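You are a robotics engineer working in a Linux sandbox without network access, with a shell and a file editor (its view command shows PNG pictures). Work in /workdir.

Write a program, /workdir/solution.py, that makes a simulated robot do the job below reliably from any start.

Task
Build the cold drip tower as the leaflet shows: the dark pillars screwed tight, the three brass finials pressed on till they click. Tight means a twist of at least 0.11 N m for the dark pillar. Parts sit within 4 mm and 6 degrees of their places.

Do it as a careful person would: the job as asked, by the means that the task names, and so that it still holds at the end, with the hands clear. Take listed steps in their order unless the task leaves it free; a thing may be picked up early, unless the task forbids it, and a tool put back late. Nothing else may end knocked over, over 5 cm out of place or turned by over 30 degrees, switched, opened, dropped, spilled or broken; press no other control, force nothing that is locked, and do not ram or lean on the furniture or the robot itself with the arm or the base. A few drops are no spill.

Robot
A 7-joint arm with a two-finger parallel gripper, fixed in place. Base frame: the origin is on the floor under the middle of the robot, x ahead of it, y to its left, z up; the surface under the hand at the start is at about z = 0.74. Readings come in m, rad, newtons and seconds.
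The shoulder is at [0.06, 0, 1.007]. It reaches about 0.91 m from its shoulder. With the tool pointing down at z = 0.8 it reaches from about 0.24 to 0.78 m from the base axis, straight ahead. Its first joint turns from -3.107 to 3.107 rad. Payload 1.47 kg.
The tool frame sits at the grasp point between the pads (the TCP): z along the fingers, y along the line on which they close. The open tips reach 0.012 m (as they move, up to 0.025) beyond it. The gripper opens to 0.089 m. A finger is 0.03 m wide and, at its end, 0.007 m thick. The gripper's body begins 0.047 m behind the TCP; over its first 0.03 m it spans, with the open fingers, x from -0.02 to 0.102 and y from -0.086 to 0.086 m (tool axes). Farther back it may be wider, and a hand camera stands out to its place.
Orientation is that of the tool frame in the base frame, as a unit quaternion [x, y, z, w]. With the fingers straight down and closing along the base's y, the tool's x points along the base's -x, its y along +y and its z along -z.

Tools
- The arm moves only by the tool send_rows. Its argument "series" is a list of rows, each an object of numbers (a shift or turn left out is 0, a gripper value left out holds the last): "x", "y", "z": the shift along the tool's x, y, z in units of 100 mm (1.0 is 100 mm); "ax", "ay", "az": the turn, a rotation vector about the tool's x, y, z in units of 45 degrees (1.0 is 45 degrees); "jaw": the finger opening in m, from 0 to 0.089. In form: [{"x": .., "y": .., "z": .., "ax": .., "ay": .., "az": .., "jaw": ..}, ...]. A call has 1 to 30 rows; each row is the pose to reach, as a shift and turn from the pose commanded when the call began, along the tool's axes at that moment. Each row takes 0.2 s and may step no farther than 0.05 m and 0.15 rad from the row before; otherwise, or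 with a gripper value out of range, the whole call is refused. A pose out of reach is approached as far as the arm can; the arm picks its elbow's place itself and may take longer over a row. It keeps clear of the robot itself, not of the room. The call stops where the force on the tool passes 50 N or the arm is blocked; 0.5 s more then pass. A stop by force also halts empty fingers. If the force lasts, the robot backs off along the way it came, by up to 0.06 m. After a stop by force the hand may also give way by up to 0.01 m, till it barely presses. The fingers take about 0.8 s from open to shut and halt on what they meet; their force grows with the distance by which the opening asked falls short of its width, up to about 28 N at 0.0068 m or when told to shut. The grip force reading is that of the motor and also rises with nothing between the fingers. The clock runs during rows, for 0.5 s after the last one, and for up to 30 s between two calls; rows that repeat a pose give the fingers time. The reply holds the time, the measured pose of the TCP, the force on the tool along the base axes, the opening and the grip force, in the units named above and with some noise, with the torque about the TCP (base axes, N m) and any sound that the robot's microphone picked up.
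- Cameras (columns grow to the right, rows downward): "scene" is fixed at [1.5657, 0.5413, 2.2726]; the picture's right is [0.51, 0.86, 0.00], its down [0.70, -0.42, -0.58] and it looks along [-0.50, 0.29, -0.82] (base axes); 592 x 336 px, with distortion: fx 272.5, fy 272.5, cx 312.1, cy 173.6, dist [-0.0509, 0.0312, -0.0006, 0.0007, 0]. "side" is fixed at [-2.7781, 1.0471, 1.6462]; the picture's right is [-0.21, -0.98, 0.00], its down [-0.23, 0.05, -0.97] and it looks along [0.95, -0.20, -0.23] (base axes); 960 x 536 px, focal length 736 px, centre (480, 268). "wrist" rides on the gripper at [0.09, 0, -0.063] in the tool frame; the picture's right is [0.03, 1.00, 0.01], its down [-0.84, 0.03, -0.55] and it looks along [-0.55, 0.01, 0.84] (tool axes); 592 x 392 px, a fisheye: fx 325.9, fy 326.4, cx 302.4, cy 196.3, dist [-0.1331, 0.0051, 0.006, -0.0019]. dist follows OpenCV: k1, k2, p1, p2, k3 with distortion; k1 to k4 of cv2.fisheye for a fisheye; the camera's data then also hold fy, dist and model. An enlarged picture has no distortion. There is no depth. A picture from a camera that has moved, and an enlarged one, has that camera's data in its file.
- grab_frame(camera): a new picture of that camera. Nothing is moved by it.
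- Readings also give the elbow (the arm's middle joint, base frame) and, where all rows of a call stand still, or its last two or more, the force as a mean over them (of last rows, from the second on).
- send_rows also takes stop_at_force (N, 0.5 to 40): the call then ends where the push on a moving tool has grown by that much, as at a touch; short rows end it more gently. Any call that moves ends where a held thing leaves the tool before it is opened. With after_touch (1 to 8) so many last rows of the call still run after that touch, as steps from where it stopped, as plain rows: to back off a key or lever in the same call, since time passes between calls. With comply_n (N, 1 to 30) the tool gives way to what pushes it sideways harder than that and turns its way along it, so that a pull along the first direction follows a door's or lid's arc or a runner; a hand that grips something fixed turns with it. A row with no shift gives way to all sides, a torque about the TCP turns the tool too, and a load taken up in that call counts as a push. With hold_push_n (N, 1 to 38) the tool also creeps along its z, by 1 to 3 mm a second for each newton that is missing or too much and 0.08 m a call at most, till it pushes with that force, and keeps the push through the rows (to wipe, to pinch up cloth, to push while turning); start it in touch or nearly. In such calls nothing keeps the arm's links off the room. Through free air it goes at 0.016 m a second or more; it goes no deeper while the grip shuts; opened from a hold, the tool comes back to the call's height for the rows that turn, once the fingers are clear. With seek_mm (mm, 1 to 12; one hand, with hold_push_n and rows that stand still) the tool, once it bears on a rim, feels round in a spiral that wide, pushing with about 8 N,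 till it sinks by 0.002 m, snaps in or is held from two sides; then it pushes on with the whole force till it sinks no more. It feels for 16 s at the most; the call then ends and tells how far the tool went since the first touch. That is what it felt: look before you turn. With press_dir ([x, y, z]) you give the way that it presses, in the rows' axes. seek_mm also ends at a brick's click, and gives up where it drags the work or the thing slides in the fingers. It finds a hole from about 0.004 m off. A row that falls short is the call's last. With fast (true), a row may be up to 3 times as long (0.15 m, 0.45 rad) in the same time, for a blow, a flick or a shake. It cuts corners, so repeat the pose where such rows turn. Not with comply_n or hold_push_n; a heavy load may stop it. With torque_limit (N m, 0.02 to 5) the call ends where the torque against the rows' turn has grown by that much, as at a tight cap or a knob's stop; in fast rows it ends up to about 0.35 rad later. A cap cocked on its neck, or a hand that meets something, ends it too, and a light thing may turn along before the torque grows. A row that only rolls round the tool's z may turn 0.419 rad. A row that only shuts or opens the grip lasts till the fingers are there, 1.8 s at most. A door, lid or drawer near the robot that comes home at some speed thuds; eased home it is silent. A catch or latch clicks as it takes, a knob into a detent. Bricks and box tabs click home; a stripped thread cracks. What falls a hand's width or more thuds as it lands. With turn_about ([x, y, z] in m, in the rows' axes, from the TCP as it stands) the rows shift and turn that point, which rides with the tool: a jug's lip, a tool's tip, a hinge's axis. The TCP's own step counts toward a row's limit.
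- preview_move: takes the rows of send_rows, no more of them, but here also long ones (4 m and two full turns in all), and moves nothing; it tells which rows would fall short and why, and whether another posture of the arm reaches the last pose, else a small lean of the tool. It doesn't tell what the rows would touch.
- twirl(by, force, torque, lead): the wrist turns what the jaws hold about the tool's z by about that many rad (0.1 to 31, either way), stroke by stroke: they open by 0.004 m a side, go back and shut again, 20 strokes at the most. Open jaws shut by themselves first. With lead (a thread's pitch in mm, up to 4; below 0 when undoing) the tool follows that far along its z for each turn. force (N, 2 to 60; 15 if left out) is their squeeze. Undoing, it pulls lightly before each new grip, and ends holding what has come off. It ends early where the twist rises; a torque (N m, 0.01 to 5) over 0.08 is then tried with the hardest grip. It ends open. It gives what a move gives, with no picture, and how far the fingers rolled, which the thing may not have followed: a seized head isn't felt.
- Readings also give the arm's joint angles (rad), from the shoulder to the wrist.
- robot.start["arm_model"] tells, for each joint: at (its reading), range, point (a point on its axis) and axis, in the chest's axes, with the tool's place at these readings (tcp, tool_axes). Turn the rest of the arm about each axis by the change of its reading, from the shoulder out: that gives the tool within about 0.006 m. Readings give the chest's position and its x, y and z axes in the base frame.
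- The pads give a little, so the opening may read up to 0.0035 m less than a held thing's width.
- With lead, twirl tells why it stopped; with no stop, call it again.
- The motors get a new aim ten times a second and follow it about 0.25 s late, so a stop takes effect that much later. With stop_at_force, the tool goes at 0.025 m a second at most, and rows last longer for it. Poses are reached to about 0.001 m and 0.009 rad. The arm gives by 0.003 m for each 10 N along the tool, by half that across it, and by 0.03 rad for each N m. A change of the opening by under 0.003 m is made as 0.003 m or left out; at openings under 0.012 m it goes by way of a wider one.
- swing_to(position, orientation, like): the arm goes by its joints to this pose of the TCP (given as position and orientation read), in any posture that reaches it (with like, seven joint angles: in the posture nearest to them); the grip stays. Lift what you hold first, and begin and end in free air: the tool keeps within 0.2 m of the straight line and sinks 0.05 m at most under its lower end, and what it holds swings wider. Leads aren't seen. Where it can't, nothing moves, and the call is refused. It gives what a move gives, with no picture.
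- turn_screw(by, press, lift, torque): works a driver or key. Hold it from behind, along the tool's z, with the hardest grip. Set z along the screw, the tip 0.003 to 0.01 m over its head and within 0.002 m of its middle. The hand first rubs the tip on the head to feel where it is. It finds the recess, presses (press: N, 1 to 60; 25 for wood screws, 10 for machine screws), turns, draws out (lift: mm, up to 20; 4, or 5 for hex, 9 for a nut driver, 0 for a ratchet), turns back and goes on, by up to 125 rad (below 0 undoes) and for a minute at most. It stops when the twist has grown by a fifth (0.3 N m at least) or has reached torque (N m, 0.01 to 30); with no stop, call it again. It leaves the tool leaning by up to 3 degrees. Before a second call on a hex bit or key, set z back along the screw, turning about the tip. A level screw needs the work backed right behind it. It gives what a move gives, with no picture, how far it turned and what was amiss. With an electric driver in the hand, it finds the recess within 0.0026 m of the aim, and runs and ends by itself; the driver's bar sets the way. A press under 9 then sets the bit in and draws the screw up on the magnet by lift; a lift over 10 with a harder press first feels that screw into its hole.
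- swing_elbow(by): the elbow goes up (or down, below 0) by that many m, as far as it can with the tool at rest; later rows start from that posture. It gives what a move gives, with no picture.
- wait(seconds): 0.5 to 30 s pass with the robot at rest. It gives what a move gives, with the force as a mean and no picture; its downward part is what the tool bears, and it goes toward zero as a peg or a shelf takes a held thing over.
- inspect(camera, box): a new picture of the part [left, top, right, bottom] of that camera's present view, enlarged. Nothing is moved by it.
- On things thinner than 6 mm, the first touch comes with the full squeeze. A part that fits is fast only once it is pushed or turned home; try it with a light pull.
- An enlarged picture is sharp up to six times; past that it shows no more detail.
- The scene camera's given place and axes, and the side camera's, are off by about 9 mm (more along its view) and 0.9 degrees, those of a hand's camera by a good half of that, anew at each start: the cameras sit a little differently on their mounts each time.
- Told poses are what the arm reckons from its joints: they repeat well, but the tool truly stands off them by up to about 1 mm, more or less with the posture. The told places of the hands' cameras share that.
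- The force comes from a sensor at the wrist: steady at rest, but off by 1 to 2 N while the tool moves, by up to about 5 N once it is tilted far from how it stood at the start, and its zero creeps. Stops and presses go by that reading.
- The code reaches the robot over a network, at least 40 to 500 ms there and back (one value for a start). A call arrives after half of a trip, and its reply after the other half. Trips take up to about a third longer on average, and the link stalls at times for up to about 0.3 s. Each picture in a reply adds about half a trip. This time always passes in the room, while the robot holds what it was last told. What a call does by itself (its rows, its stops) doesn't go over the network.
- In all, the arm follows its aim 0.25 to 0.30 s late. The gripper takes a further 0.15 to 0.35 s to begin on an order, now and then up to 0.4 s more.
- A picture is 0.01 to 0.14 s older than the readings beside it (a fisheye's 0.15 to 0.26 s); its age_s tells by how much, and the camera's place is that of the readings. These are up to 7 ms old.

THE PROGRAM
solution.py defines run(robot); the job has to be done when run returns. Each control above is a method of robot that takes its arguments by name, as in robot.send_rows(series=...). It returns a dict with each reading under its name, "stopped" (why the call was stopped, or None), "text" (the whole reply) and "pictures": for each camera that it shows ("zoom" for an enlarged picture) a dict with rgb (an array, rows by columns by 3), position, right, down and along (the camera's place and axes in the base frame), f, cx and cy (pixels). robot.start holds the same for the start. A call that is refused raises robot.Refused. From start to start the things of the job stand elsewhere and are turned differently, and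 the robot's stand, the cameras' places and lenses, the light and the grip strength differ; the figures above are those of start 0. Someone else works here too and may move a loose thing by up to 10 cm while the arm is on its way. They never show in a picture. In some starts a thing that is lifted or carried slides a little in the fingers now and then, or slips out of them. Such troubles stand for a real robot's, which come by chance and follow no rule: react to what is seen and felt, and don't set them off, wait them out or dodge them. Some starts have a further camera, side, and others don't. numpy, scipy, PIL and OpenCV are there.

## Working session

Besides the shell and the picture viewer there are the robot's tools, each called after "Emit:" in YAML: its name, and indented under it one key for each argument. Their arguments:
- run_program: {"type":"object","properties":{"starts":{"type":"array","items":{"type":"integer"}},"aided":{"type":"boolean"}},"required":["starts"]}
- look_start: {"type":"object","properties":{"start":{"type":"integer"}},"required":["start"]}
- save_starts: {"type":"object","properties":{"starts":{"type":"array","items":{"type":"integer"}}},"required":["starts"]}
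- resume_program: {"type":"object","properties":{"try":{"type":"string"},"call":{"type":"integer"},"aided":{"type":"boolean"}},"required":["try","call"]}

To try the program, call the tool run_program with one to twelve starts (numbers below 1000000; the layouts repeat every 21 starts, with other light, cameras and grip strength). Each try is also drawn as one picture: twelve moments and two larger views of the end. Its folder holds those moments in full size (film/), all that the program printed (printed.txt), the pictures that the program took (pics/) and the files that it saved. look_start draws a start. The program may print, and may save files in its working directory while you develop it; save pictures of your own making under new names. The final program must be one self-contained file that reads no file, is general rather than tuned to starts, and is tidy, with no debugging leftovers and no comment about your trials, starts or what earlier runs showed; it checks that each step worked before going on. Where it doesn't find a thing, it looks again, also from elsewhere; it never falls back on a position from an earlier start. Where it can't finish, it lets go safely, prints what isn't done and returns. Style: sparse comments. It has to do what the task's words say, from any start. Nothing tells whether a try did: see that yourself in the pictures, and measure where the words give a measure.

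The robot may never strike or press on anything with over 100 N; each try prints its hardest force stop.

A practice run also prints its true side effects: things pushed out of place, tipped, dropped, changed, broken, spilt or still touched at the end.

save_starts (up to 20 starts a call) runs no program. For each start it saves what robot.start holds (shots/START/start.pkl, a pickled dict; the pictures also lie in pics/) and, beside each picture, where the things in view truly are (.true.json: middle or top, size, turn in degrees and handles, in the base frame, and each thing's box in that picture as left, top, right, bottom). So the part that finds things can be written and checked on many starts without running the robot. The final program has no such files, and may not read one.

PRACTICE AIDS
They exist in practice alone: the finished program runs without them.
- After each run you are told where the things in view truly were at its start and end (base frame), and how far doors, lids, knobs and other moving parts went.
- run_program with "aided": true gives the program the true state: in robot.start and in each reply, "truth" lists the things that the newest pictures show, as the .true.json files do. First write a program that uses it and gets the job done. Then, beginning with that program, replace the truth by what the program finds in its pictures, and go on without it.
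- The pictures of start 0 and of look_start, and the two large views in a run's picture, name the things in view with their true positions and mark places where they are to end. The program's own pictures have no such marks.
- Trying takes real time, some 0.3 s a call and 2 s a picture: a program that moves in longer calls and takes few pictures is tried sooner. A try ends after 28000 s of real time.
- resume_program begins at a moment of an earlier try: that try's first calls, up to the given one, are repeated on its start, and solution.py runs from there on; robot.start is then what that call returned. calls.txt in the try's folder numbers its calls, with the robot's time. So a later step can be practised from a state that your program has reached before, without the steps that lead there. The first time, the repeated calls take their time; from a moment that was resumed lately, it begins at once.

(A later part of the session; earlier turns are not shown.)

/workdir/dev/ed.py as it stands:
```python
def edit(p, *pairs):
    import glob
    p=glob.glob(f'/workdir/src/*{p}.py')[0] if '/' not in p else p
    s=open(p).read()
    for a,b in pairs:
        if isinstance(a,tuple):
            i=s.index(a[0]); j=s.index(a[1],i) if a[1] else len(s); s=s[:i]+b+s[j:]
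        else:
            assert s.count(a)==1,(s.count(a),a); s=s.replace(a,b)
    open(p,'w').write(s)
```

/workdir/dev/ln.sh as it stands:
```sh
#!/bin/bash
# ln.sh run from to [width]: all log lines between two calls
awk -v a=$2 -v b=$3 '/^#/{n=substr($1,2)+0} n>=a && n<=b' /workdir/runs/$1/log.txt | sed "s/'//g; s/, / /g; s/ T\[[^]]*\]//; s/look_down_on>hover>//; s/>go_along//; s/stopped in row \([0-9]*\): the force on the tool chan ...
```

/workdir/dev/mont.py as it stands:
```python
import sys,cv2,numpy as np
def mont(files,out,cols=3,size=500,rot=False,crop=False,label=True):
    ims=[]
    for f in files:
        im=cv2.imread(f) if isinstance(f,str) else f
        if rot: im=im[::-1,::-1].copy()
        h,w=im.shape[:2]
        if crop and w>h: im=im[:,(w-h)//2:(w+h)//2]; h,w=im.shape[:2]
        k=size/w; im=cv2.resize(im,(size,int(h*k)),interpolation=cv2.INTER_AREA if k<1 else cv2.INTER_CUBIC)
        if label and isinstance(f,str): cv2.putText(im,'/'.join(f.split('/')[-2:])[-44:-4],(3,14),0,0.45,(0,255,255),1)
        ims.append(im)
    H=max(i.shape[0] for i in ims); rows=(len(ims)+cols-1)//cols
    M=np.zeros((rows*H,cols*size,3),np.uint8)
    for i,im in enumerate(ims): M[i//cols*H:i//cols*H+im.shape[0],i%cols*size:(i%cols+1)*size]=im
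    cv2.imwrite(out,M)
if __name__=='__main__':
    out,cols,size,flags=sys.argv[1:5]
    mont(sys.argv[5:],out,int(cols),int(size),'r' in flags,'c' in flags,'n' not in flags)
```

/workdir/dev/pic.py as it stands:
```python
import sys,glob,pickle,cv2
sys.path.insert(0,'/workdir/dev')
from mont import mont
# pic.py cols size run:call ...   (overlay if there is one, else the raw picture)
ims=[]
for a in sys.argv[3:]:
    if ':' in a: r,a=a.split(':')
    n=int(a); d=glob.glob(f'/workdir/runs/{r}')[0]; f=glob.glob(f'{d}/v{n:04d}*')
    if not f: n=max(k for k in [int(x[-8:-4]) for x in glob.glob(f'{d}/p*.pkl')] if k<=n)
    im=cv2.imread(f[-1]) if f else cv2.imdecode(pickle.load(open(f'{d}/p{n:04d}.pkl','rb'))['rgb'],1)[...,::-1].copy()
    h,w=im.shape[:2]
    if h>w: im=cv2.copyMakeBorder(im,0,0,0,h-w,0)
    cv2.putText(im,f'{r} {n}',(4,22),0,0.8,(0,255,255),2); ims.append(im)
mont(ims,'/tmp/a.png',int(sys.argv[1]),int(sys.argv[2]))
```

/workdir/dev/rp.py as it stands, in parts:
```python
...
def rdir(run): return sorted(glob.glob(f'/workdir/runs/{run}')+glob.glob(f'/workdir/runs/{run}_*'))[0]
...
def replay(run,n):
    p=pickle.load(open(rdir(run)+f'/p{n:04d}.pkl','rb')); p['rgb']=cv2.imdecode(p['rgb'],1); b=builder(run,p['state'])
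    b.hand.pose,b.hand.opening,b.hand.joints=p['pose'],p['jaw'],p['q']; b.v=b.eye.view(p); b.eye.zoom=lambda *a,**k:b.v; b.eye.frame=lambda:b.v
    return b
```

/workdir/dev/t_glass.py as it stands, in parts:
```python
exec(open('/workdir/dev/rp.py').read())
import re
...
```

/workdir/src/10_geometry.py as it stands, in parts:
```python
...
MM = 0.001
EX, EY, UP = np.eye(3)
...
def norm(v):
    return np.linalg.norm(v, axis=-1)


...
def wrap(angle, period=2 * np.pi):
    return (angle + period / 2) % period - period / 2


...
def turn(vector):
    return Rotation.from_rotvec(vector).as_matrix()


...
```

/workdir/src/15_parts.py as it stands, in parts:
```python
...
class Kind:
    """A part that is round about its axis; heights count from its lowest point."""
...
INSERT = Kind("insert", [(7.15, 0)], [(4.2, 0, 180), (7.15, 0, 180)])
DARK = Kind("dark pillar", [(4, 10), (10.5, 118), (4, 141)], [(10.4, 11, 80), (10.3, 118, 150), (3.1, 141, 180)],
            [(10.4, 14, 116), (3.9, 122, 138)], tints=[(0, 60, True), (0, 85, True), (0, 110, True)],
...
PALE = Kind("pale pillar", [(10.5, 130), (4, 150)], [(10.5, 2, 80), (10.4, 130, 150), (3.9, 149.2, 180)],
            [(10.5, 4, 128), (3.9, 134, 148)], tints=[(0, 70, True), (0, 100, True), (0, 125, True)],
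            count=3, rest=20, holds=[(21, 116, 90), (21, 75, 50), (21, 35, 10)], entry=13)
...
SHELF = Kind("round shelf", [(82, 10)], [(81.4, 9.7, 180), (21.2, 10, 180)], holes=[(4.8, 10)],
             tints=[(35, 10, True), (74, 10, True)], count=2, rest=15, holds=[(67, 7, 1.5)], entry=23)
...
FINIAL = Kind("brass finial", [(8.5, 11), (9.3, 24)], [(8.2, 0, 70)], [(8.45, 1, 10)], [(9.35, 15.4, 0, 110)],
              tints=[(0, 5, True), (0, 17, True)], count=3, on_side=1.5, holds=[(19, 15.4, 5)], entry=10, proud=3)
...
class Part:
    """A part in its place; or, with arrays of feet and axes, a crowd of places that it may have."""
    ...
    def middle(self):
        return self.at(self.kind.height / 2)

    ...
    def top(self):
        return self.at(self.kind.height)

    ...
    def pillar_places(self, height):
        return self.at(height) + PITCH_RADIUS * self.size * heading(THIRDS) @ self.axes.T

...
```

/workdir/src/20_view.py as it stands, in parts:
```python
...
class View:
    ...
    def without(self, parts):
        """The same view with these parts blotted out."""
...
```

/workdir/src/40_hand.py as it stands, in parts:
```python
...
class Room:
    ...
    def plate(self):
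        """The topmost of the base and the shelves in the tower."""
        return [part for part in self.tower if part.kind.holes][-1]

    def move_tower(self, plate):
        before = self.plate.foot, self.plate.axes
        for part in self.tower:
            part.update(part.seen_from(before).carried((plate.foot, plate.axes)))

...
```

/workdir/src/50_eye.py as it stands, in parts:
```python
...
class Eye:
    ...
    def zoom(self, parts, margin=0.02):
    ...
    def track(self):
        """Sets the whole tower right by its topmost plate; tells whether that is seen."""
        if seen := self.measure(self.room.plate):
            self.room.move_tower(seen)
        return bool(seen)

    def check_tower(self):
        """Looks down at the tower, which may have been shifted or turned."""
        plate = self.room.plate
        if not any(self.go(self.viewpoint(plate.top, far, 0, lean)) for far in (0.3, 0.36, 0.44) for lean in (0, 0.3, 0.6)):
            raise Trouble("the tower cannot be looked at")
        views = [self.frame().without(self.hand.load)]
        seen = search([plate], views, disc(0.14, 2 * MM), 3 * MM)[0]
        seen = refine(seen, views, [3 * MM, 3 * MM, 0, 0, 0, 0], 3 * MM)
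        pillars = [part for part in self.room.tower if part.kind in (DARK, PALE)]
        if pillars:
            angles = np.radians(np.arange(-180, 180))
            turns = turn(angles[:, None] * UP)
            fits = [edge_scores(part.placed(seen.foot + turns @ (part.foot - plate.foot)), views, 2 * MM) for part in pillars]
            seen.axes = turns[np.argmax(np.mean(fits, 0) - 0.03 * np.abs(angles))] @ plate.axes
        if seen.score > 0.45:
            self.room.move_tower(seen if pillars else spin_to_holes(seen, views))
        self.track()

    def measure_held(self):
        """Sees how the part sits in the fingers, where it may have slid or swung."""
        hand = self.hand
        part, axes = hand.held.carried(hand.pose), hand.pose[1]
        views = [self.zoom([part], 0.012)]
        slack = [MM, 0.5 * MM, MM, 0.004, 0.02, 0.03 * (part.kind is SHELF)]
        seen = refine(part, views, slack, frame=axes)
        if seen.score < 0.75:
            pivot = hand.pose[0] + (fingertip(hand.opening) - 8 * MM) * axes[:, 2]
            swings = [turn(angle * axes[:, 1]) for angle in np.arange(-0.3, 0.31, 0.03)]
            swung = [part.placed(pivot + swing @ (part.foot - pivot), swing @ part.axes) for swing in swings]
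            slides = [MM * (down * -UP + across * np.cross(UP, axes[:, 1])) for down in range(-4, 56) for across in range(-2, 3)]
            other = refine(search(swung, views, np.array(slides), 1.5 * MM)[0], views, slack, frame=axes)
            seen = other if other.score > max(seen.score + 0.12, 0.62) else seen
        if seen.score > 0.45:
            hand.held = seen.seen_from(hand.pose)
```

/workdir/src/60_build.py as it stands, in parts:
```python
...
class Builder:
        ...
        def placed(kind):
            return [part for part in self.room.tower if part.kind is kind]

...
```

View /tmp/a.png

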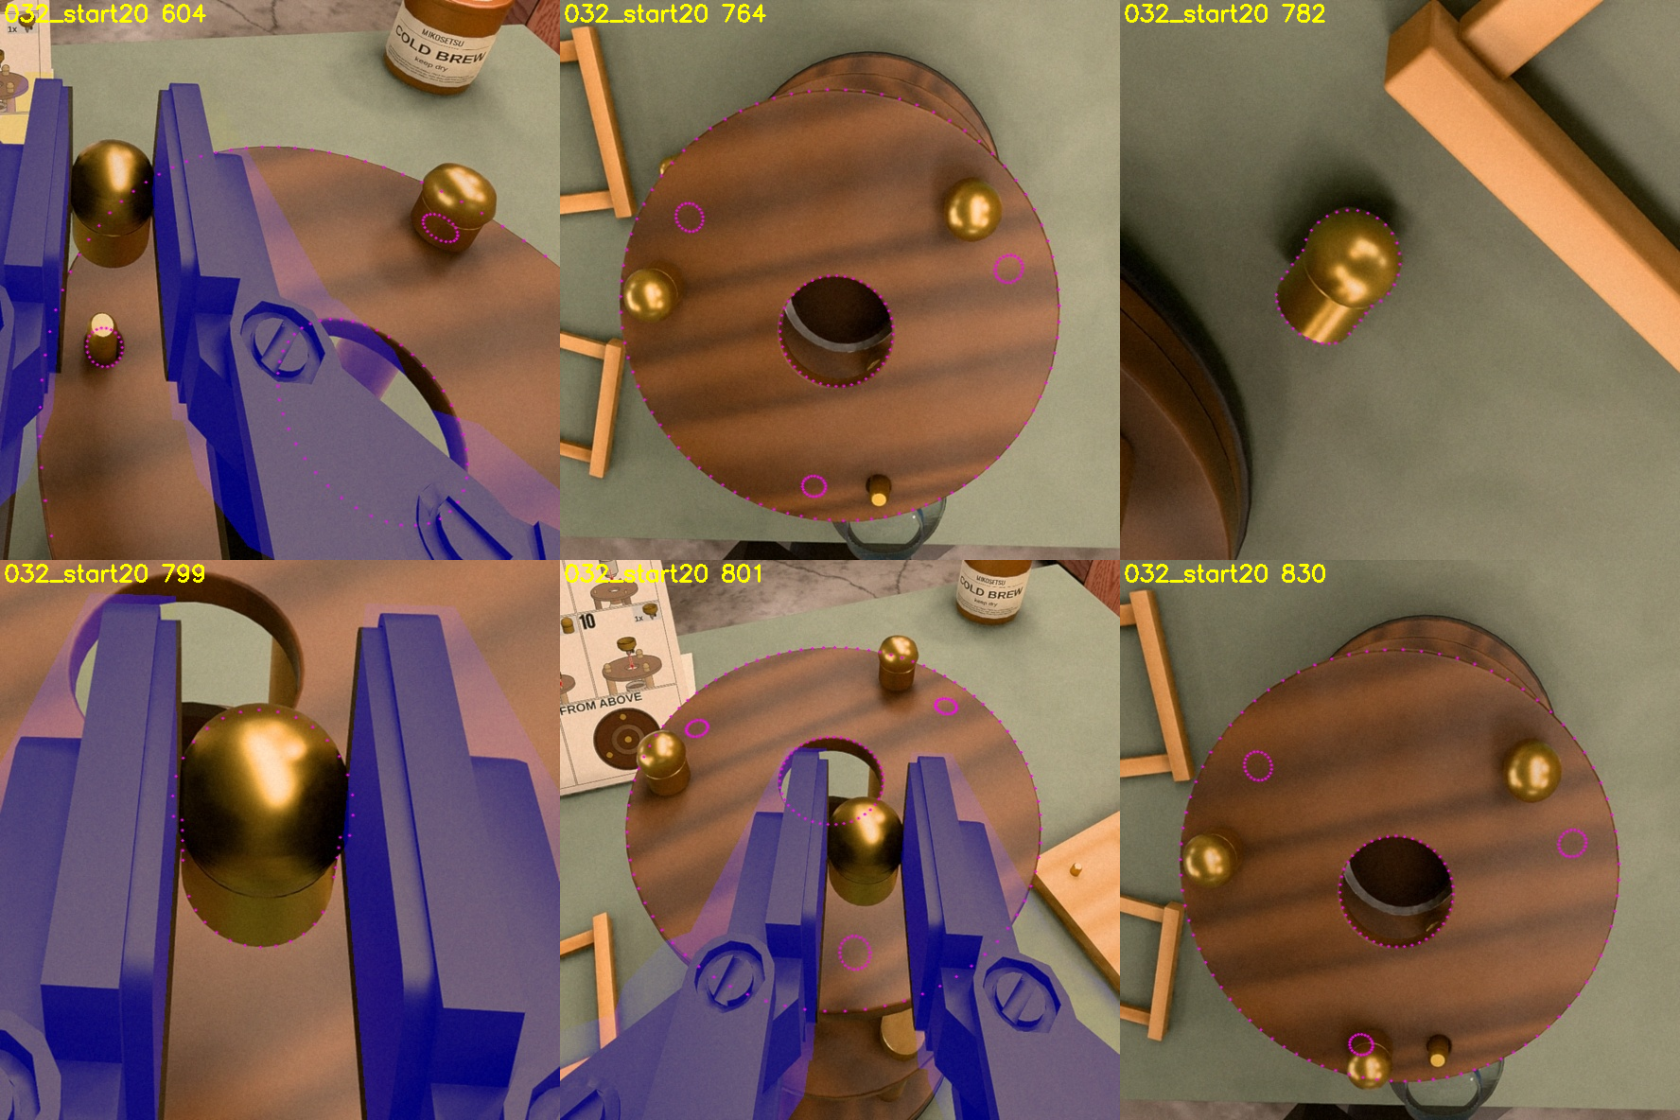

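```bash
cd /workdir && cat dev/off.py | head -40; python3 - <<'E'
import glob,re,collections
import numpy as np
D=collections.defaultdict(list)
for f in sorted(glob.glob('runs/0[23]*/log.txt')):
    kind=None; last=None
    for l in open(f):
        if l.startswith('STEP'): kind=' '.join(l.split()[2:-5])
        m=re.match(r'  lowered (\d+) (\w+) \[(.*?)\]',l)
        if m: last=(f.split('/')[1],int(m[1]),float(m[3].split(',')[2]))
        if last and l.startswith('#') and 'secure' in l: D[kind].append(last); last=None
for k,v in D.items():
    z=np.array([x[2] for x in v]); print(k,len(z),np.percentile(z,[0,2,10,50,90,98,100]).round(1))
print(sorted(D['brass finial'],key=lambda x:x[2])[:8])
print(sorted(D['dark pillar'],key=lambda x:x[2])[:8])
E
grep -c "check_tower>frame" runs/0[23]*/log.txt | grep -v ":0"
```

```text
import pickle,glob,sys,time,json,os
sys.path.insert(0,'/workdir/dev')
for f in sorted(glob.glob('/workdir/src/*.py')): exec(compile(open(f).read(),f,'exec'))
from mont import mont
np.set_printoptions(suppress=True,linewidth=200)
def load(path):
    D=pickle.load(open(path,'rb'))
    for p in D['pics'].values(): p['rgb']=cv2.imdecode(p['rgb'],1)
    return D
def mkview(p,mount=np.zeros(6)):
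    v=View(p,mount); b=finger_balls(p['jaw']); b=np.vstack([b,b*[1,-1,1,1]]); b[:,:3]=p['pose'][0]+b[:,:3]@p['pose'][1].T; b[:,3]+=0.003; v.hide(b); v.joints=np.array(p['q']); return v
def draw(v,parts,k=1):
    im=np.asarray(v.picture['rgb'])[...,::-1].copy(); im[v.clear<0.5]//=2; im[v.clear<0.5,0]+=60
    im=cv2.resize(im,None,fx=k,fy=k,interpolation=cv2.INTER_CUBIC)
    for p in parts:
        px=(outline(p,v,3)[0][0]+0.5)*k-0.5
        for u in px:
            if abs(u).max()<5000: cv2.circle(im,tuple(int(x) for x in np.round(u*8)),6,(255,0,255),-1,cv2.LINE_AA,3)
    return im
KINDS={k.name:k for k in [BASE,DARK,PALE,CARAFE,SHELF,TUBE,BASKET,CUP,GLOBE,COVER,FINIAL]}
dark pillar 85 [2.3 2.4 2.7 3.7 4.4 4.8 6.7]
glass carafe 26 [-2.3 -1.9 -0.6 -0.   1.2  2.   2.5]
round shelf 49 [-2.5 -2.4 -1.1 -0.2  1.1  1.7  2.2]
glass tube 26 [-1.4 -1.4 -0.8 -0.2  0.7  1.5  1.8]
coffee basket 25 [-2.2 -1.8 -1.  -0.2  0.6  1.   1.2]
pale pillar 72 [-1.3 -1.  -0.5  0.3  0.7  3.3 14.7]
brass finial 65 [-9.  -1.5 -0.4  1.5  3.5  4.3  5.8]
brass drip cup 17 [-2.  -1.6 -0.6  0.7  1.4  2.   2.1]
glass globe 17 [-1.2 -1.2 -1.   0.6  1.2  2.1  2.5]
globe cover 16 [-0.7 -0.5  0.2  0.9  2.6  2.9  2.9]
[('028_start14', 371, -9.0), ('031_start1', 749, -1.7), ('032_start44', 458, -0.9), ('028_start5', 388, -0.7), ('029_start7', 535, -0.5), ('029_start17', 364, -0.4), ('032_start20', 803, -0.4), ('028_start5', 422, -0.3)]
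[('021_start9', 106, 2.3), ('021_start9', 133, 2.4), ('032_start48', 134, 2.4), ('029_start17', 74, 2.5), ('029_start17', 96, 2.5), ('032_start48', 109, 2.5), ('029_start17', 136, 2.6), ('025_start9', 76, 2.7)]
runs/032_start20/log.txt:15
runs/032_start42/log.txt:13
runs/032_start44/log.txt:1
runs/032_start48/log.txt:13
```

```bash
cd /workdir && python3 - <<'E'
exec(open('dev/ed.py').read())
edit('parts',('''DARK = Kind("dark pillar"''','''STUD = Kind("stud", [(4, 11)], [(4.3, 0, 90), (3.5, 11, 180)], [(3.9, 2, 9)])
DARK = Kind("dark pillar"'''))
edit('eye',(('''        pillars = [part for part in self.room.tower if part.kind in (DARK, PALE)]''','''    def measure_held'''),
'''        if seen.score > 0.45:
            views.append(self.zoom([seen]).without(self.hand.load))
            marks = [Part(STUD if plate.kind is SHELF else INSERT, plate.size, place) for place in plate.pillar_places(plate.kind.holes[0][1])]
            marks += [part for part in self.room.tower if part.kind in (DARK, PALE, FINIAL) and part.middle[2] > plate.top[2]]
            angles = np.radians(np.arange(-180, 180, 0.5))
            turns = turn(angles[:, None] * UP)
            fits = sum(edge_scores(mark.placed(seen.foot + turns @ (mark.foot - plate.foot)), views, 1.5 * MM) for mark in marks)
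            self.room.move_tower(seen.placed(seen.foot, turns[np.argmax(fits - 0.05 * np.abs(angles))] @ plate.axes))
        self.track()

'''))
E
cat > dev/t_spin.py <<'E'
exec(open('/workdir/dev/rp.py').read())
import re
for f in sorted(glob.glob('/workdir/runs/0[23]*/log.txt')):
    run=f.split('/')[-2]; L=open(f).read().split('\n'); out=[]
    if run<'026': continue
    for i,l in enumerate(L):
        m=re.match(r'  measure (\d+) (shelf|base)',l)
        if m and 'check_tower' in L[i-1]:
            n=int(m[1]); ns=sorted(int(x[-8:-4]) for x in glob.glob(rdir(run)+'/p*.pkl')); n0=max(k for k in ns if k<n)
            b=replay(run,n0); z=replay(run,n); e=b.eye; e.go=lambda p:True; e.zoom=lambda *a:z.v; e.track=lambda:0
            before=b.room.plate.axes.copy()
            es=edge_scores; rec=[]
            def edge_scores(c,v,s,es=es):
                r=es(c,v,s)
                if len(r)==720: rec.append(r)
                return r
            e.check_tower(); edge_scores=es
            if not rec: out.append('none'); continue
            fits=sum(rec); a=np.arange(-180,180,.5); k=np.argmax(fits-0.05*np.abs(np.radians(a)))
            off=np.abs(wrap(a-a[k],120))>6; sym=(np.abs(wrap(a-a[k],120))<3)&(np.abs(wrap(a-a[k],360))>6)
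            out.append(f"{n}:t{len(b.room.tower)} {a[k]:.0f}d {fits[k]:.2f}/{fits[sym].max():.2f}/{fits[off].max():.2f}")
    if out: print(run,' | '.join(out[:9]))
E
python3 dev/t_spin.py
```

```text
026_start15 137:t4 -120d 2.25/2.10/0.48 | 457:t15 -0d 2.85/2.84/0.42 | 492:t15 1d 2.68/2.73/0.42 | 529:t15 0d 2.82/2.81/0.51 | 534:t15 2d 2.84/2.86/0.52 | 557:t15 1d 2.72/2.72/0.51 | 562:t15 2d 2.73/2.74/0.52 | 582:t15 0d 2.77/2.77/0.52
026_start18 110:t3 -0d 2.34/1.85/0.46 | 354:t11 -0d 1.97/1.85/0.63 | 437:t13 0d 2.05/1.66/0.30 | 515:t13 -0d 2.00/1.60/0.29 | 582:t15 -121d 2.70/2.44/0.40
026_start2 121:t2 6d 1.13/1.13/0.30 | 158:t2 122d 1.27/1.12/0.25 | 209:t2 131d 1.38/1.19/0.33 | 244:t2 -8d 1.21/1.08/0.22 | 295:t2 -7d 1.34/1.13/0.33 | 356:t2 -10d 1.29/1.21/0.26 | 417:t2 -7d 1.37/1.17/0.42 | 484:t2 -8d 1.28/1.15/0.28 | 543:t2 -9d 1.25/1.18/0.24
026_start4 335:t11 0d 1.97/1.72/0.55 | 426:t14 0d 2.82/2.22/0.48 | 496:t15 -38d 2.86/2.86/0.42
028_start10 373:t13 120d 1.78/1.63/0.24 | 517:t16 -2d 2.53/2.60/0.35
028_start11 192:t6 0d 1.97/1.97/0.21 | 440:t14 0d 2.82/2.47/0.67 | 554:t18 -120d 3.03/2.90/1.08
028_start12 414:t14 0d 3.00/2.52/0.38 | 534:t17 -0d 2.72/2.69/0.54
028_start14 361:t13 0d 2.21/2.25/0.57 | 382:t13 -2d 2.14/2.23/0.58 | 519:t14 -1d 2.99/2.57/0.69 | 542:t14 0d 2.90/2.49/0.71 | 565:t14 0d 3.02/2.61/0.68 | 588:t14 -0d 2.98/2.59/0.71 | 610:t14 0d 3.00/2.53/0.65 | 633:t14 0d 3.03/2.61/0.63 | 657:t14 -0d 3.08/2.75/0.61
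028_start5 191:t6 -0d 1.81/1.81/0.20 | 208:t6 -0d 1.75/1.75/0.19 | 527:t16 0d 3.35/3.34/0.46
029_start13 212:t7 2d 1.09/1.09/0.17
029_start14 244:t8 -0d 2.08/2.08/0.41 | 268:t8 0d 2.14/2.14/0.20 | 292:t8 0d 2.04/2.04/0.25 | 318:t8 -0d 2.09/2.09/0.27 | 460:t13 -2d 2.14/1.57/0.36 | 476:t13 0d 2.10/1.67/0.42 | 490:t13 0d 2.05/1.68/0.40 | 504:t13 -1d 2.11/1.62/0.45 | 518:t13 0d 2.19/1.64/0.43
029_start17 359:t12 -0d 1.94/1.94/0.21
029_start19 453:t15 -0d 3.10/2.96/0.57
029_start7 175:t5 -0d 2.20/2.25/0.38 | 385:t12 -2d 2.32/2.32/0.28
030_start14 82:t1 0d 2.81/2.81/0.16 | 228:t7 -0d 2.31/2.31/0.27 | 414:t13 -2d 2.60/2.04/0.43
031_start1 105:t2 -1d 1.43/1.00/0.36 | 147:t2 -0d 2.31/1.81/0.38 | 211:t3 120d 1.96/1.85/0.51 | 271:t4 120d 2.44/2.35/0.51 | 322:t4 120d 2.41/2.29/0.56 | 354:t4 120d 2.33/2.23/0.53 | 498:t9 1d 1.82/1.19/0.41 | 560:t10 0d 1.98/1.25/0.47 | 651:t12 0d 2.05/2.05/0.43
031_start16 102:t2 0d 2.59/2.12/0.28
031_start20 80:t1 0d 1.89/1.89/0.16 | 119:t1 -0d 2.71/2.71/0.20 | 135:t1 0d 2.76/2.76/0.22 | 177:t1 0d 2.68/2.69/0.21 | 200:t1 0d 2.43/2.44/0.23 | 222:t1 0d 2.76/2.76/0.25 | 251:t1 0d 2.71/2.71/0.18 | 264:t1 0d 2.69/2.69/0.21 | 284:t1 0d 1.95/1.96/0.11
032_start20 408:t12 0d 2.17/2.17/0.20 | 542:t12 0d 2.12/2.12/0.19 | 661:t14 -0d 2.96/2.21/0.34 | 692:t14 8d 2.91/2.15/0.30 | 732:t14 8d 3.03/2.25/0.35 | 764:t14 25d 2.88/2.12/0.34 | 830:t15 144d 2.78/2.57/0.75 | 856:t15 148d 2.70/2.38/0.75 | 881:t15 7d 1.91/1.92/0.98
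032_start42 272:t7 -0d 1.94/1.94/0.43 | 330:t7 -0d 1.92/1.92/0.43 | 561:t7 0d 1.92/1.92/0.43 | 587:t7 -0d 1.94/1.94/0.42 | 850:t7 -0d 1.80/1.80/0.43 | 875:t7 -0d 1.83/1.83/0.44 | 988:t7 -0d 1.89/1.89/0.40 | 1164:t7 -0d 1.88/1.88/0.46 | 1226:t7 -0d 1.86/1.86/0.39
032_start44 414:t12 -0d 2.25/2.25/0.34
032_start48 306:t8 -0d 1.38/1.38/0.29 | 336:t8 0d 1.33/1.33/0.33 | 366:t8 -0d 1.40/1.40/0.33 | 396:t8 -0d 1.43/1.44/0.30 | 426:t8 -0d 1.40/1.40/0.36 | 456:t8 -0d 1.28/1.29/0.35 | 486:t8 -0d 1.30/1.30/0.31 | 516:t8 -0d 1.33/1.33/0.37 | 546:t8 -0d 1.41/1.42/0.31
```

```bash
cd /workdir && python3 - <<'E'
exec(open('dev/ed.py').read())
edit('eye',(('''            marks = [Part(STUD if''','''            angles = np.radians(np.arange(-180'''),
'''            standing = [part for part in self.room.tower if part.middle[2] > plate.top[2]]
            marks = [next((part for part in standing if norm((part.foot - place)[:2]) < 0.01),
                          Part(STUD if plate.kind is SHELF else INSERT, plate.size, place))
                     for place in plate.pillar_places(plate.kind.holes[0][1])]
'''),("fits - 0.05 * np.abs(angles)","fits - 0.15 * np.abs(angles)"),("views, 1.5 * MM) for mark in marks","views, 2 * MM) for mark in marks"))
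E
sed -i 's/fits-0.05/fits-0.15/' dev/t_spin.py; python3 dev/t_spin.py
```

```text
026_start15 137:t4 0d 1.94/2.10/0.37 | 457:t15 0d 2.32/2.30/0.39 | 492:t15 1d 2.30/2.30/0.41 | 529:t15 0d 2.32/2.27/0.41 | 534:t15 2d 2.29/2.29/0.40 | 557:t15 1d 2.34/2.32/0.45 | 562:t15 2d 2.33/2.31/0.42 | 582:t15 0d 2.35/2.32/0.44
026_start18 110:t3 0d 2.30/1.01/0.34 | 354:t11 -0d 1.66/1.46/0.37 | 437:t13 -0d 1.96/1.03/0.30 | 515:t13 -0d 1.85/1.00/0.31 | 582:t15 -0d 1.36/1.61/0.43
026_start2 121:t2 6d 1.13/1.17/0.25 | 158:t2 2d 1.03/1.16/0.28 | 209:t2 11d 1.12/1.23/0.35 | 244:t2 -8d 1.07/1.04/0.24 | 295:t2 -7d 1.21/1.09/0.37 | 356:t2 -10d 1.13/1.09/0.27 | 417:t2 -7d 1.21/1.11/0.35 | 484:t2 -8d 1.20/1.08/0.35 | 543:t2 -8d 1.12/1.07/0.28
026_start4 335:t11 0d 2.01/1.82/0.32 | 426:t14 0d 2.38/1.48/0.49 | 496:t15 -38d 1.71/1.71/0.39
028_start10 373:t13 120d 1.83/1.30/0.28 | 517:t16 -2d 2.15/2.25/0.35
028_start11 192:t6 0d 1.98/1.98/0.21 | 440:t14 0d 2.27/1.77/0.62 | 554:t18 0d 2.31/2.41/0.88
028_start12 414:t14 0d 2.24/1.53/0.45 | 534:t17 -0d 2.08/2.05/0.40
028_start14 361:t13 0d 2.21/1.74/0.59 | 382:t13 -1d 2.12/1.78/0.59 | 519:t14 -0d 2.34/1.79/0.67 | 542:t14 0d 2.37/1.74/0.66 | 565:t14 0d 2.37/1.81/0.68 | 588:t14 0d 2.34/1.76/0.72 | 610:t14 0d 2.43/1.78/0.68 | 633:t14 0d 2.42/1.76/0.63 | 657:t14 0d 2.38/1.78/0.67
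028_start5 191:t6 -0d 1.76/1.76/0.21 | 208:t6 -0d 1.74/1.74/0.21 | 527:t16 0d 2.53/2.55/0.46
029_start13 212:t7 2d 1.06/1.06/0.18
029_start14 244:t8 -0d 2.10/2.10/0.38 | 268:t8 0d 2.15/2.15/0.18 | 292:t8 0d 2.03/2.03/0.25 | 318:t8 -0d 2.11/2.11/0.23 | 460:t13 -0d 2.20/1.27/0.44 | 476:t13 0d 2.15/1.41/0.42 | 490:t13 0d 2.10/1.34/0.42 | 504:t13 -0d 2.16/1.29/0.46 | 518:t13 0d 2.22/1.33/0.44
029_start17 359:t12 -0d 1.96/1.96/0.21
029_start19 453:t15 -1d 2.48/2.38/0.48
029_start7 175:t5 0d 2.16/2.20/0.41 | 385:t12 -2d 2.27/2.27/0.31
030_start14 82:t1 0d 2.82/2.82/0.17 | 228:t7 -0d 2.29/2.29/0.27 | 414:t13 -2d 2.37/1.43/0.45
031_start1 105:t2 -0d 1.38/1.01/0.28 | 147:t2 -0d 2.31/1.01/0.27 | 211:t3 -0d 1.73/1.57/0.39 | 271:t4 0d 2.09/2.26/0.37 | 322:t4 0d 2.05/2.28/0.38 | 354:t4 -0d 2.13/2.27/0.37 | 498:t9 0d 1.78/0.74/0.29 | 560:t10 0d 1.83/0.88/0.30 | 651:t12 0d 2.08/2.08/0.46
031_start16 102:t2 0d 2.45/1.21/0.30
031_start20 80:t1 -0d 1.99/1.99/0.19 | 119:t1 -0d 2.73/2.73/0.24 | 135:t1 0d 2.77/2.77/0.25 | 177:t1 0d 2.72/2.72/0.24 | 200:t1 0d 2.54/2.55/0.27 | 222:t1 0d 2.78/2.77/0.26 | 251:t1 0d 2.75/2.75/0.20 | 264:t1 0d 2.73/2.73/0.24 | 284:t1 0d 2.07/2.07/0.12
032_start20 408:t12 0d 2.15/2.15/0.21 | 542:t12 0d 2.08/2.08/0.15 | 661:t14 -0d 2.30/1.42/0.34 | 692:t14 8d 2.28/1.41/0.32 | 732:t14 8d 2.35/1.38/0.35 | 764:t14 24d 2.27/1.45/0.36 | 830:t15 -94d 1.47/1.46/0.69 | 856:t15 -90d 1.41/1.55/0.71 | 881:t15 6d 0.76/0.94/0.63
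032_start42 272:t7 -0d 1.93/1.93/0.44 | 330:t7 -0d 1.90/1.91/0.45 | 561:t7 0d 1.94/1.94/0.45 | 587:t7 -0d 1.92/1.92/0.45 | 850:t7 -0d 1.79/1.79/0.44 | 875:t7 -0d 1.81/1.81/0.44 | 988:t7 -0d 1.87/1.87/0.42 | 1164:t7 -0d 1.86/1.86/0.48 | 1226:t7 -0d 1.85/1.85/0.40
032_start44 414:t12 -0d 2.25/2.25/0.35
032_start48 306:t8 -0d 1.40/1.40/0.32 | 336:t8 -0d 1.35/1.35/0.38 | 366:t8 -0d 1.42/1.42/0.38 | 396:t8 -0d 1.44/1.44/0.35 | 426:t8 -0d 1.42/1.42/0.39 | 456:t8 -0d 1.31/1.31/0.38 | 486:t8 -0d 1.33/1.33/0.34 | 516:t8 -0d 1.36/1.36/0.40 | 546:t8 -0d 1.43/1.43/0.34
```

```bash
cd /workdir && dev/ln.sh 028_start10 345 376 150 | grep -v "travel\|settle"; python3 dev/pic.py 3 450 028_start10:373 026_start2:121 031_start1:211
```

```text
  held 348 finial 0.99 foot moved [0.8,-0.2,0.1] turned [-0.0,-0.009,-0.0]
  measure 349 shelf True 0.82 [485.2,24.1,1042.3] moved [-1.5,-1.2,0.0] axis [-0.0,-0.0] spin 13.8
#351 841s put>lower>feel 12 {4} p[420.0,64.9,1077.7] F[0.2,-0.9,0.5] w20.0 q[0.1,-1.1,0.0,3.0,1.9,0.3,-2.0] touch11
  lowered 351 True [-0.1,-0.7,0.2] F [0.2,-0.9,0.5]
#352 842s secure>release>grip 2  p[420.1,65.0,1077.8] F[0.4,-1.0,-0.1] w32.0 q[0.2,-1.1,0.0,3.0,1.9,0.3,-2.0] 
#353 844s secure>release 4  p[420.3,65.3,1097.7] F[0.6,-1.0,-0.5] w32.0 q[0.2,-1.1,0.0,2.9,1.8,0.3,-1.9] 
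#361 857s secure>press>grip 2  p[424.9,73.4,1118.2] F[0.6,-1.1,-0.2] w0.0 q[0.3,-1.1,-0.1,2.9,-2.4,0.4,2.4] 
#363 861s secure>press>feel 8 {4} p[425.0,73.7,1092.5] F[-0.2,-0.9,4.0] w0.0 q[0.3,-1.1,-0.1,3.0,-2.5,0.5,2.5] 
#364 863s secure>press 7  p[425.1,73.8,1129.8] F[0.7,-0.9,-0.5] w0.0 q[0.3,-1.1,-0.1,2.9,-2.4,0.4,2.3] 
  TROUBLE 364 the brass finial is not in its place
#365 864s recover>release>grip 2  p[425.1,73.8,1129.7] F[0.6,-1.0,-0.4] w32.0 q[0.3,-1.1,-0.1,2.9,-2.4,0.4,2.3] 
#366 866s recover>release 4  p[424.8,73.9,1148.9] F[0.2,-0.5,-0.4] w32.0 q[0.3,-1.1,-0.1,2.8,-2.3,0.3,2.3] 
  measure 373 shelf True 0.9 [486.4,24.3,1042.3] moved [-1.2,-0.6,0.0] axis [-0.0,-0.0] spin 15.0
  confirm 376 finial None
```

View /tmp/a.png

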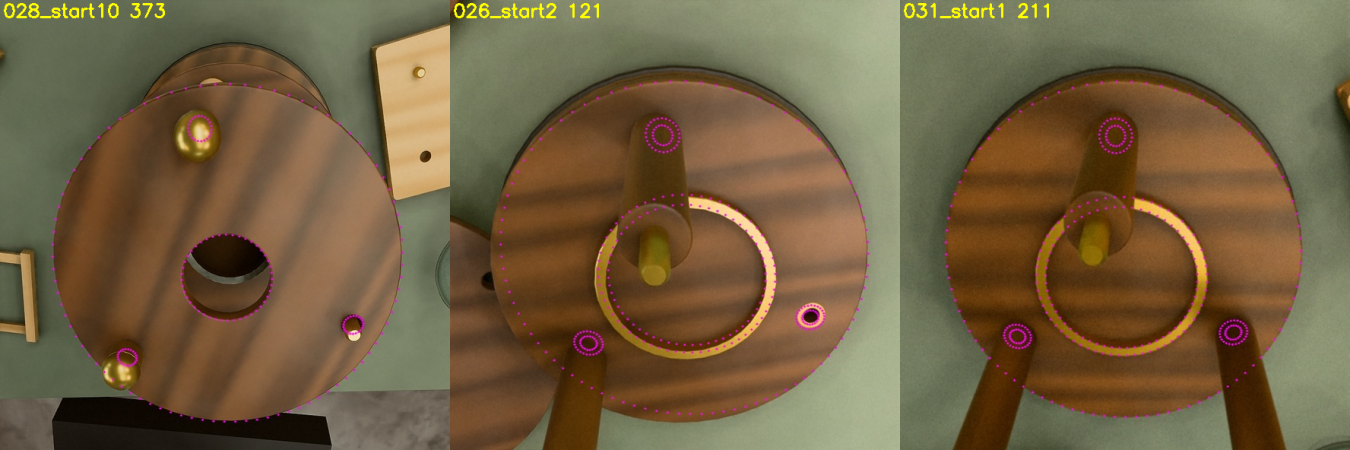

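```bash
cd /workdir && python3 - <<'E'
exec(open('dev/ed.py').read())
edit('eye',("np.arange(-180, 180, 0.5)","np.arange(-60, 60, 0.5)"),("turns[np.argmax(fits - 0.15 * np.abs(angles))]","turns[fits.argmax()]"))
E
cat runs/033_start48/printed.txt | cut -c1-220 | head -60; dev/ln.sh 032_start48 270 312 170
```

```text
1.8 ok [1.72, -0.11, 0.08, 1.83, 0.0, 0.93, 0.0]
2.0 ok [1.92, -0.11, 0.07, 1.83, 0.01, 0.93, -0.01]
2.1 [-0.22  0.48  1.15] [2.1, -0.11, 0.0, 1.83, -0.0, 0.92, 0.0] it found no way there; nothing moved
    every row is in reach
2.2 [-0.27  0.45  1.15] [2.2, -0.11, 0.0, 1.83, -0.0, 0.92, 0.0] it found no way there; nothing moved
    would fall short: row 2, 3 (row 2: the arm would meet the robot's body; short by 0.009 m and 0.017 rad; another posture of the arm reaches the last pose)
2.4 [-0.35  0.37  1.15] [2.4, -0.11, 0.0, 1.83, -0.0, 0.92, 0.0] it found no way there; nothing moved
2.6 [-0.42  0.29  1.15] [2.6, -0.11, 0.0, 1.83, -0.0, 0.92, 0.0] it found no way there; nothing moved
1.8 ok [1.8, -0.11, 0.01, 1.83, -0.0, 0.93, 0.0]
-1.8 ok [-1.74, -0.12, -0.05, 1.83, -0.01, 0.92, 0.0]
-2.0 ok [-2.0, -0.11, -0.0, 1.83, 0.0, 0.93, -0.0]
-2.1 ok [-2.03, -0.11, -0.06, 1.83, -0.01, 0.93, 0.01]
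-2.2 ok [-2.06, -0.11, -0.13, 1.83, -0.02, 0.93, 0.01]
-2.4 ok [-2.31, -0.11, -0.09, 1.83, -0.02, 0.93, 0.01]
-2.6 ok [-2.5, -0.11, -0.09, 1.83, -0.02, 0.93, 0.01]
-1.8 ok [-1.79, -0.11, -0.01, 1.83, -0.0, 0.93, -0.0]
#270 630s put>measure>zoom>rest 1  p[361.4,442.4,1067.5] F[-0.5,-0.0,-0.8] w51.7 q[0.7,0.2,0.3,1.5,-0.1,1.4,-0.0] 
  measure 271 tube True 0.93 [361.3,442.2,870.5] moved [-0.2,-0.2,0.0] axis [-0.0,-0.0] spin -9.9
#272 633s put>lower>settle 9 {5} p[361.5,442.6,1032.1] F[-0.3,-0.2,-0.3] w51.7 q[0.7,0.2,0.3,1.6,-0.1,1.3,-0.0] 
#273 640s put>lower>feel 30 {4} p[361.7,443.1,972.7] F[-0.5,-0.1,0.2] w51.7 q[0.7,0.2,0.3,1.8,-0.1,1.2,-0.0] 
#274 641s put>lower>feel 4 {4} p[361.8,443.2,972.6] F[-0.2,-0.2,0.6] w51.7 q[0.7,0.2,0.3,1.8,-0.1,1.2,-0.0] touch3
  lowered 274 True [0.1,0.7,-0.2] F [-0.2,-0.2,0.6]
#275 643s secure>release>grip 2  p[361.8,443.2,972.6] F[-0.3,-0.1,0.3] w64.0 q[0.7,0.2,0.3,1.8,-0.1,1.2,-0.0] 
#276 644s secure>release 4  p[361.7,442.7,992.8] F[-0.4,0.0,-0.1] w64.0 q[0.7,0.2,0.3,1.7,-0.1,1.2,-0.0] 
#277 646s e>seen_seated>travel>grip 2  p[361.7,442.7,992.7] F[-0.4,0.0,0.0] w88.8 q[0.7,0.2,0.3,1.7,-0.1,1.2,-0.0] 
#278 647s >seen_seated>travel>swing swing_to  p[361.6,443.2,1028.5] F[-0.5,0.0,0.1] w88.8 q[0.9,0.2,0.0,1.6,-0.0,1.3,-0.1] 
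#279 648s secure>seen_seated>measure>zoom>rest 1  p[361.7,443.1,1028.3] F[-0.5,-0.1,0.2] w88.8 q[0.9,0.2,0.0,1.6,-0.0,1.3,-0.1] 
  measure 280 basket True 0.9 [361.5,443.3,893.6] moved [-0.1,0.7,0.0] axis [-0.0,-0.0] spin 40.1
STEP 8 pale pillar after call 280 cpu 79
#282 657s clear_the_way>locate>examine>go>travel>swing 30  p[-237.1,668.9,946.3] F[0.2,0.5,-0.6] w88.8 q[1.8,0.8,0.2,1.0,0.2,1.1,2.1] 
#283 658s fetch>clear_the_way>locate>examine>zoom>rest 1  p[-237.6,668.4,946.0] F[0.1,0.3,-0.6] w88.8 q[1.8,0.8,0.2,1.0,0.2,1.1,2.1] 
#286 662s clear_the_way>locate>examine>go>travel>swing 14  p[-328.7,589.3,927.3] F[0.6,2.1,1.1] w88.8 q[1.8,0.8,0.8,1.3,-1.1,1.2,1.5] 
#287 663s fetch>clear_the_way>locate>examine>zoom>rest 1  p[-329.2,589.0,927.0] F[0.2,1.9,1.0] w88.8 q[1.8,0.8,0.8,1.3,-1.1,1.2,1.5] 
#289 665s fetch>clear_the_way>locate>examine>go>travel 1  p[-328.3,589.0,959.2] F[0.3,1.9,0.9] w88.8 q[1.8,0.8,0.8,1.2,-1.1,1.2,1.5] 
#290 667s clear_the_way>locate>examine>go>travel>swing swing_to  p[-259.9,598.3,911.6] F[-0.6,0.3,0.0] w88.8 q[1.8,0.7,0.4,1.2,-0.3,1.2,0.1] 
#291 670s clear_the_way>locate>examine>go>travel>swing swing_to  p[-196.9,669.2,967.0] F[-0.2,0.5,-0.8] w88.8 q[1.8,0.7,0.0,1.2,0.5,1.1,-1.2] 
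#292 672s fetch>clear_the_way>locate>examine>go>travel 1  p[-197.4,669.3,928.6] F[-0.1,0.5,-0.8] w88.8 q[1.8,0.7,0.0,1.2,0.5,1.0,-1.3] 
#293 674s fetch>clear_the_way>locate>examine>zoom>rest 1  p[-197.4,669.2,927.2] F[-0.2,0.5,-0.7] w88.8 q[1.8,0.7,0.0,1.2,0.5,1.0,-1.3] 
#296 679s clear_the_way>locate>examine>go>travel>swing 15  p[-332.4,631.4,946.1] F[0.2,1.3,0.8] w88.8 q[1.9,1.0,0.9,0.8,-1.1,1.4,-1.8] 
#297 680s fetch>clear_the_way>locate>examine>zoom>rest 1  p[-332.3,631.5,946.2] F[0.2,1.4,0.8] w88.8 q[1.9,1.0,0.9,0.8,-1.1,1.4,-1.8] 
  examine 298 finial (0.73 [-302.0,693.0,755.0] 85) -> None [(0.52 [-302.0,695.0,754.0] 36)]
  TROUBLE 298 there is no brass finial where one seemed to be
#299 695s recover>release>grip 2  p[-332.2,631.5,946.2] F[0.2,1.4,0.8] w88.8 q[1.9,1.0,0.9,0.8,-1.1,1.4,-1.8] 
#300 697s recover>release 4  p[-332.5,631.4,966.3] F[0.4,1.5,0.8] w88.8 q[1.9,1.1,1.0,0.7,-1.2,1.5,-1.9] 
#301 699s recover>check_tower>go>travel>swing swing_to  p[43.0,646.6,1036.9] F[-0.4,0.3,1.1] w88.8 q[1.4,0.6,0.5,1.0,-0.6,1.5,-0.9] 
#302 701s recover>check_tower>go>travel>swing swing_to  p[367.2,434.2,1113.7] F[-0.1,0.0,0.1] w88.8 q[0.9,0.2,0.1,1.4,-0.0,1.6,-0.0] 
#303 702s recover>check_tower>frame>rest 1  p[366.8,434.2,1113.1] F[-0.4,-0.0,0.1] w88.8 q[0.9,0.2,0.1,1.4,-0.0,1.6,-0.0] 
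#305 704s recover>check_tower>track>measure>zoom>rest 1  p[366.8,434.2,1113.0] F[-0.4,-0.0,0.1] w88.8 q[0.9,0.2,0.1,1.4,-0.0,1.6,-0.0] 
  measure 306 shelf True 0.87 [361.5,442.1,872.3] moved [0.2,0.0,0.0] axis [0.0,0.0] spin 81.2
#307 706s recover>seek>go>travel>swing swing_to  p[182.7,540.4,1103.6] F[0.2,2.1,0.9] w88.8 q[1.3,-0.1,0.0,2.0,-0.0,0.8,0.0] 
#308 707s recover>seek>frame>rest 1  p[182.7,540.5,1103.5] F[0.3,2.1,0.9] w88.8 q[1.3,-0.1,0.0,2.0,-0.0,0.8,0.0] 
#310 709s recover>seek>go>travel>swing swing_to  p[55.1,475.9,1125.7] F[0.6,2.1,0.6] w88.8 q[1.6,-0.4,-0.0,2.2,-0.0,0.8,0.0] 
#311 710s recover>seek>frame>rest 1  p[54.5,475.3,1125.4] F[0.6,2.0,0.5] w88.8 q[1.6,-0.4,-0.0,2.2,-0.0,0.8,0.0] 
```

```bash
cd /workdir && cat dev/t_stock.py; sed -n 1,25p dev/t_glass.py; cat dev/t_margin.py
```

```text
# compare every run's stock with the true places
import glob,re,json,numpy as np
for f in sorted(glob.glob('/workdir/runs/0[2-9][0-9]_*/log.txt')):
    L=[l for l in open(f) if l.startswith('  stock')]
    if not L: continue
    s=int(re.search(r'start(\d+)',f)[1])%21; T=[]
    for g in glob.glob(f'/workdir/shots/{s}/pics/*.true.json')+glob.glob(f'/workdir/shots/{s+21}/pics/*.true.json'):
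        d=json.load(open(g)); T+=d if isinstance(d,list) else d['things']
    S=eval(L[0][8:]); bad=[x for x in S if x[0]!='finial' and min([np.linalg.norm(np.array(eval(x[2]))-np.array(t['centre'][:2])*1e3) for t in T if x[0] in t['name'].split()[0 if 'pillar' in t['name'] else -1]]+[999])>12]
    print(f.split('/')[3],len(S),'min',min((x[1],x[0]) for x in S),'glass',[x[1] for x in S if x[0] in('carafe','tube','globe')],'fin',[x[1] for x in S if x[0]=='finial'],'BAD' if bad else '',bad or '')
exec(open('/workdir/dev/rp.py').read())
import re
def truth(run):
    s=int(re.search(r'start(\d+)',run)[1])%21; T=[]
    for g in glob.glob(f'/workdir/shots/{s}/pics/*.true.json')+glob.glob(f'/workdir/shots/{s+21}/pics/*.true.json'):
        d=json.load(open(g)); T+=d if isinstance(d,list) else d['things']
    return T
if __name__=='__main__':
  ims=[]
  for a in sys.argv[1:]:
    run,kind=a.split(':'); kind=globals()[kind]; b=builder(run,1,True); views=[v for _,v in b.eye.stations]
    c=np.array(next(t['centre'] for t in truth(run) if t['name']==kind.name)); p=Part(kind,b.room.tower[0].size,at_height(c,b.room.table))
    print(a,'edge',edge_scores(p[None],views,2*MM),edge_scores(p[None],views,4*MM),'tint',tint_scores(p[None],views,b.eye.neutral),b.eye.neutral)
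    for v in nearest(views,p.middle):
        u=(v.project(p.middle)*3).astype(int)+150; im=np.pad(draw(v,[p],3),((150,150),(150,150),(0,0))); ims.append(im[max(u[1]-140,0):u[1]+140,max(u[0]-140,0):u[0]+140])
  mont(ims,'/tmp/a.png',4,280)
exec(open('/workdir/dev/t_glass.py').read().split("if __name__")[0])
for run in sys.argv[1:]:
    b=builder(run,1,True); views=[v for _,v in b.eye.stations]; b.room.loose=[]; old=b.eye.candidates; out=[]
    def cand(g,*a):
        f=old(g,*a); k=g[0].kind; s=[round(p.score*100) for p in f]+[0]*4; out.append(f"{k.name.split()[0 if 'pillar' in k.name else -1][:3]} {s[k.count-1]}/{s[k.count]}{'!' if s[k.count-1]-s[k.count]<12 else ''}"); return f
    b.eye.candidates=cand; b.eye.take_stock(views); print(run,*out,flush=True)
```

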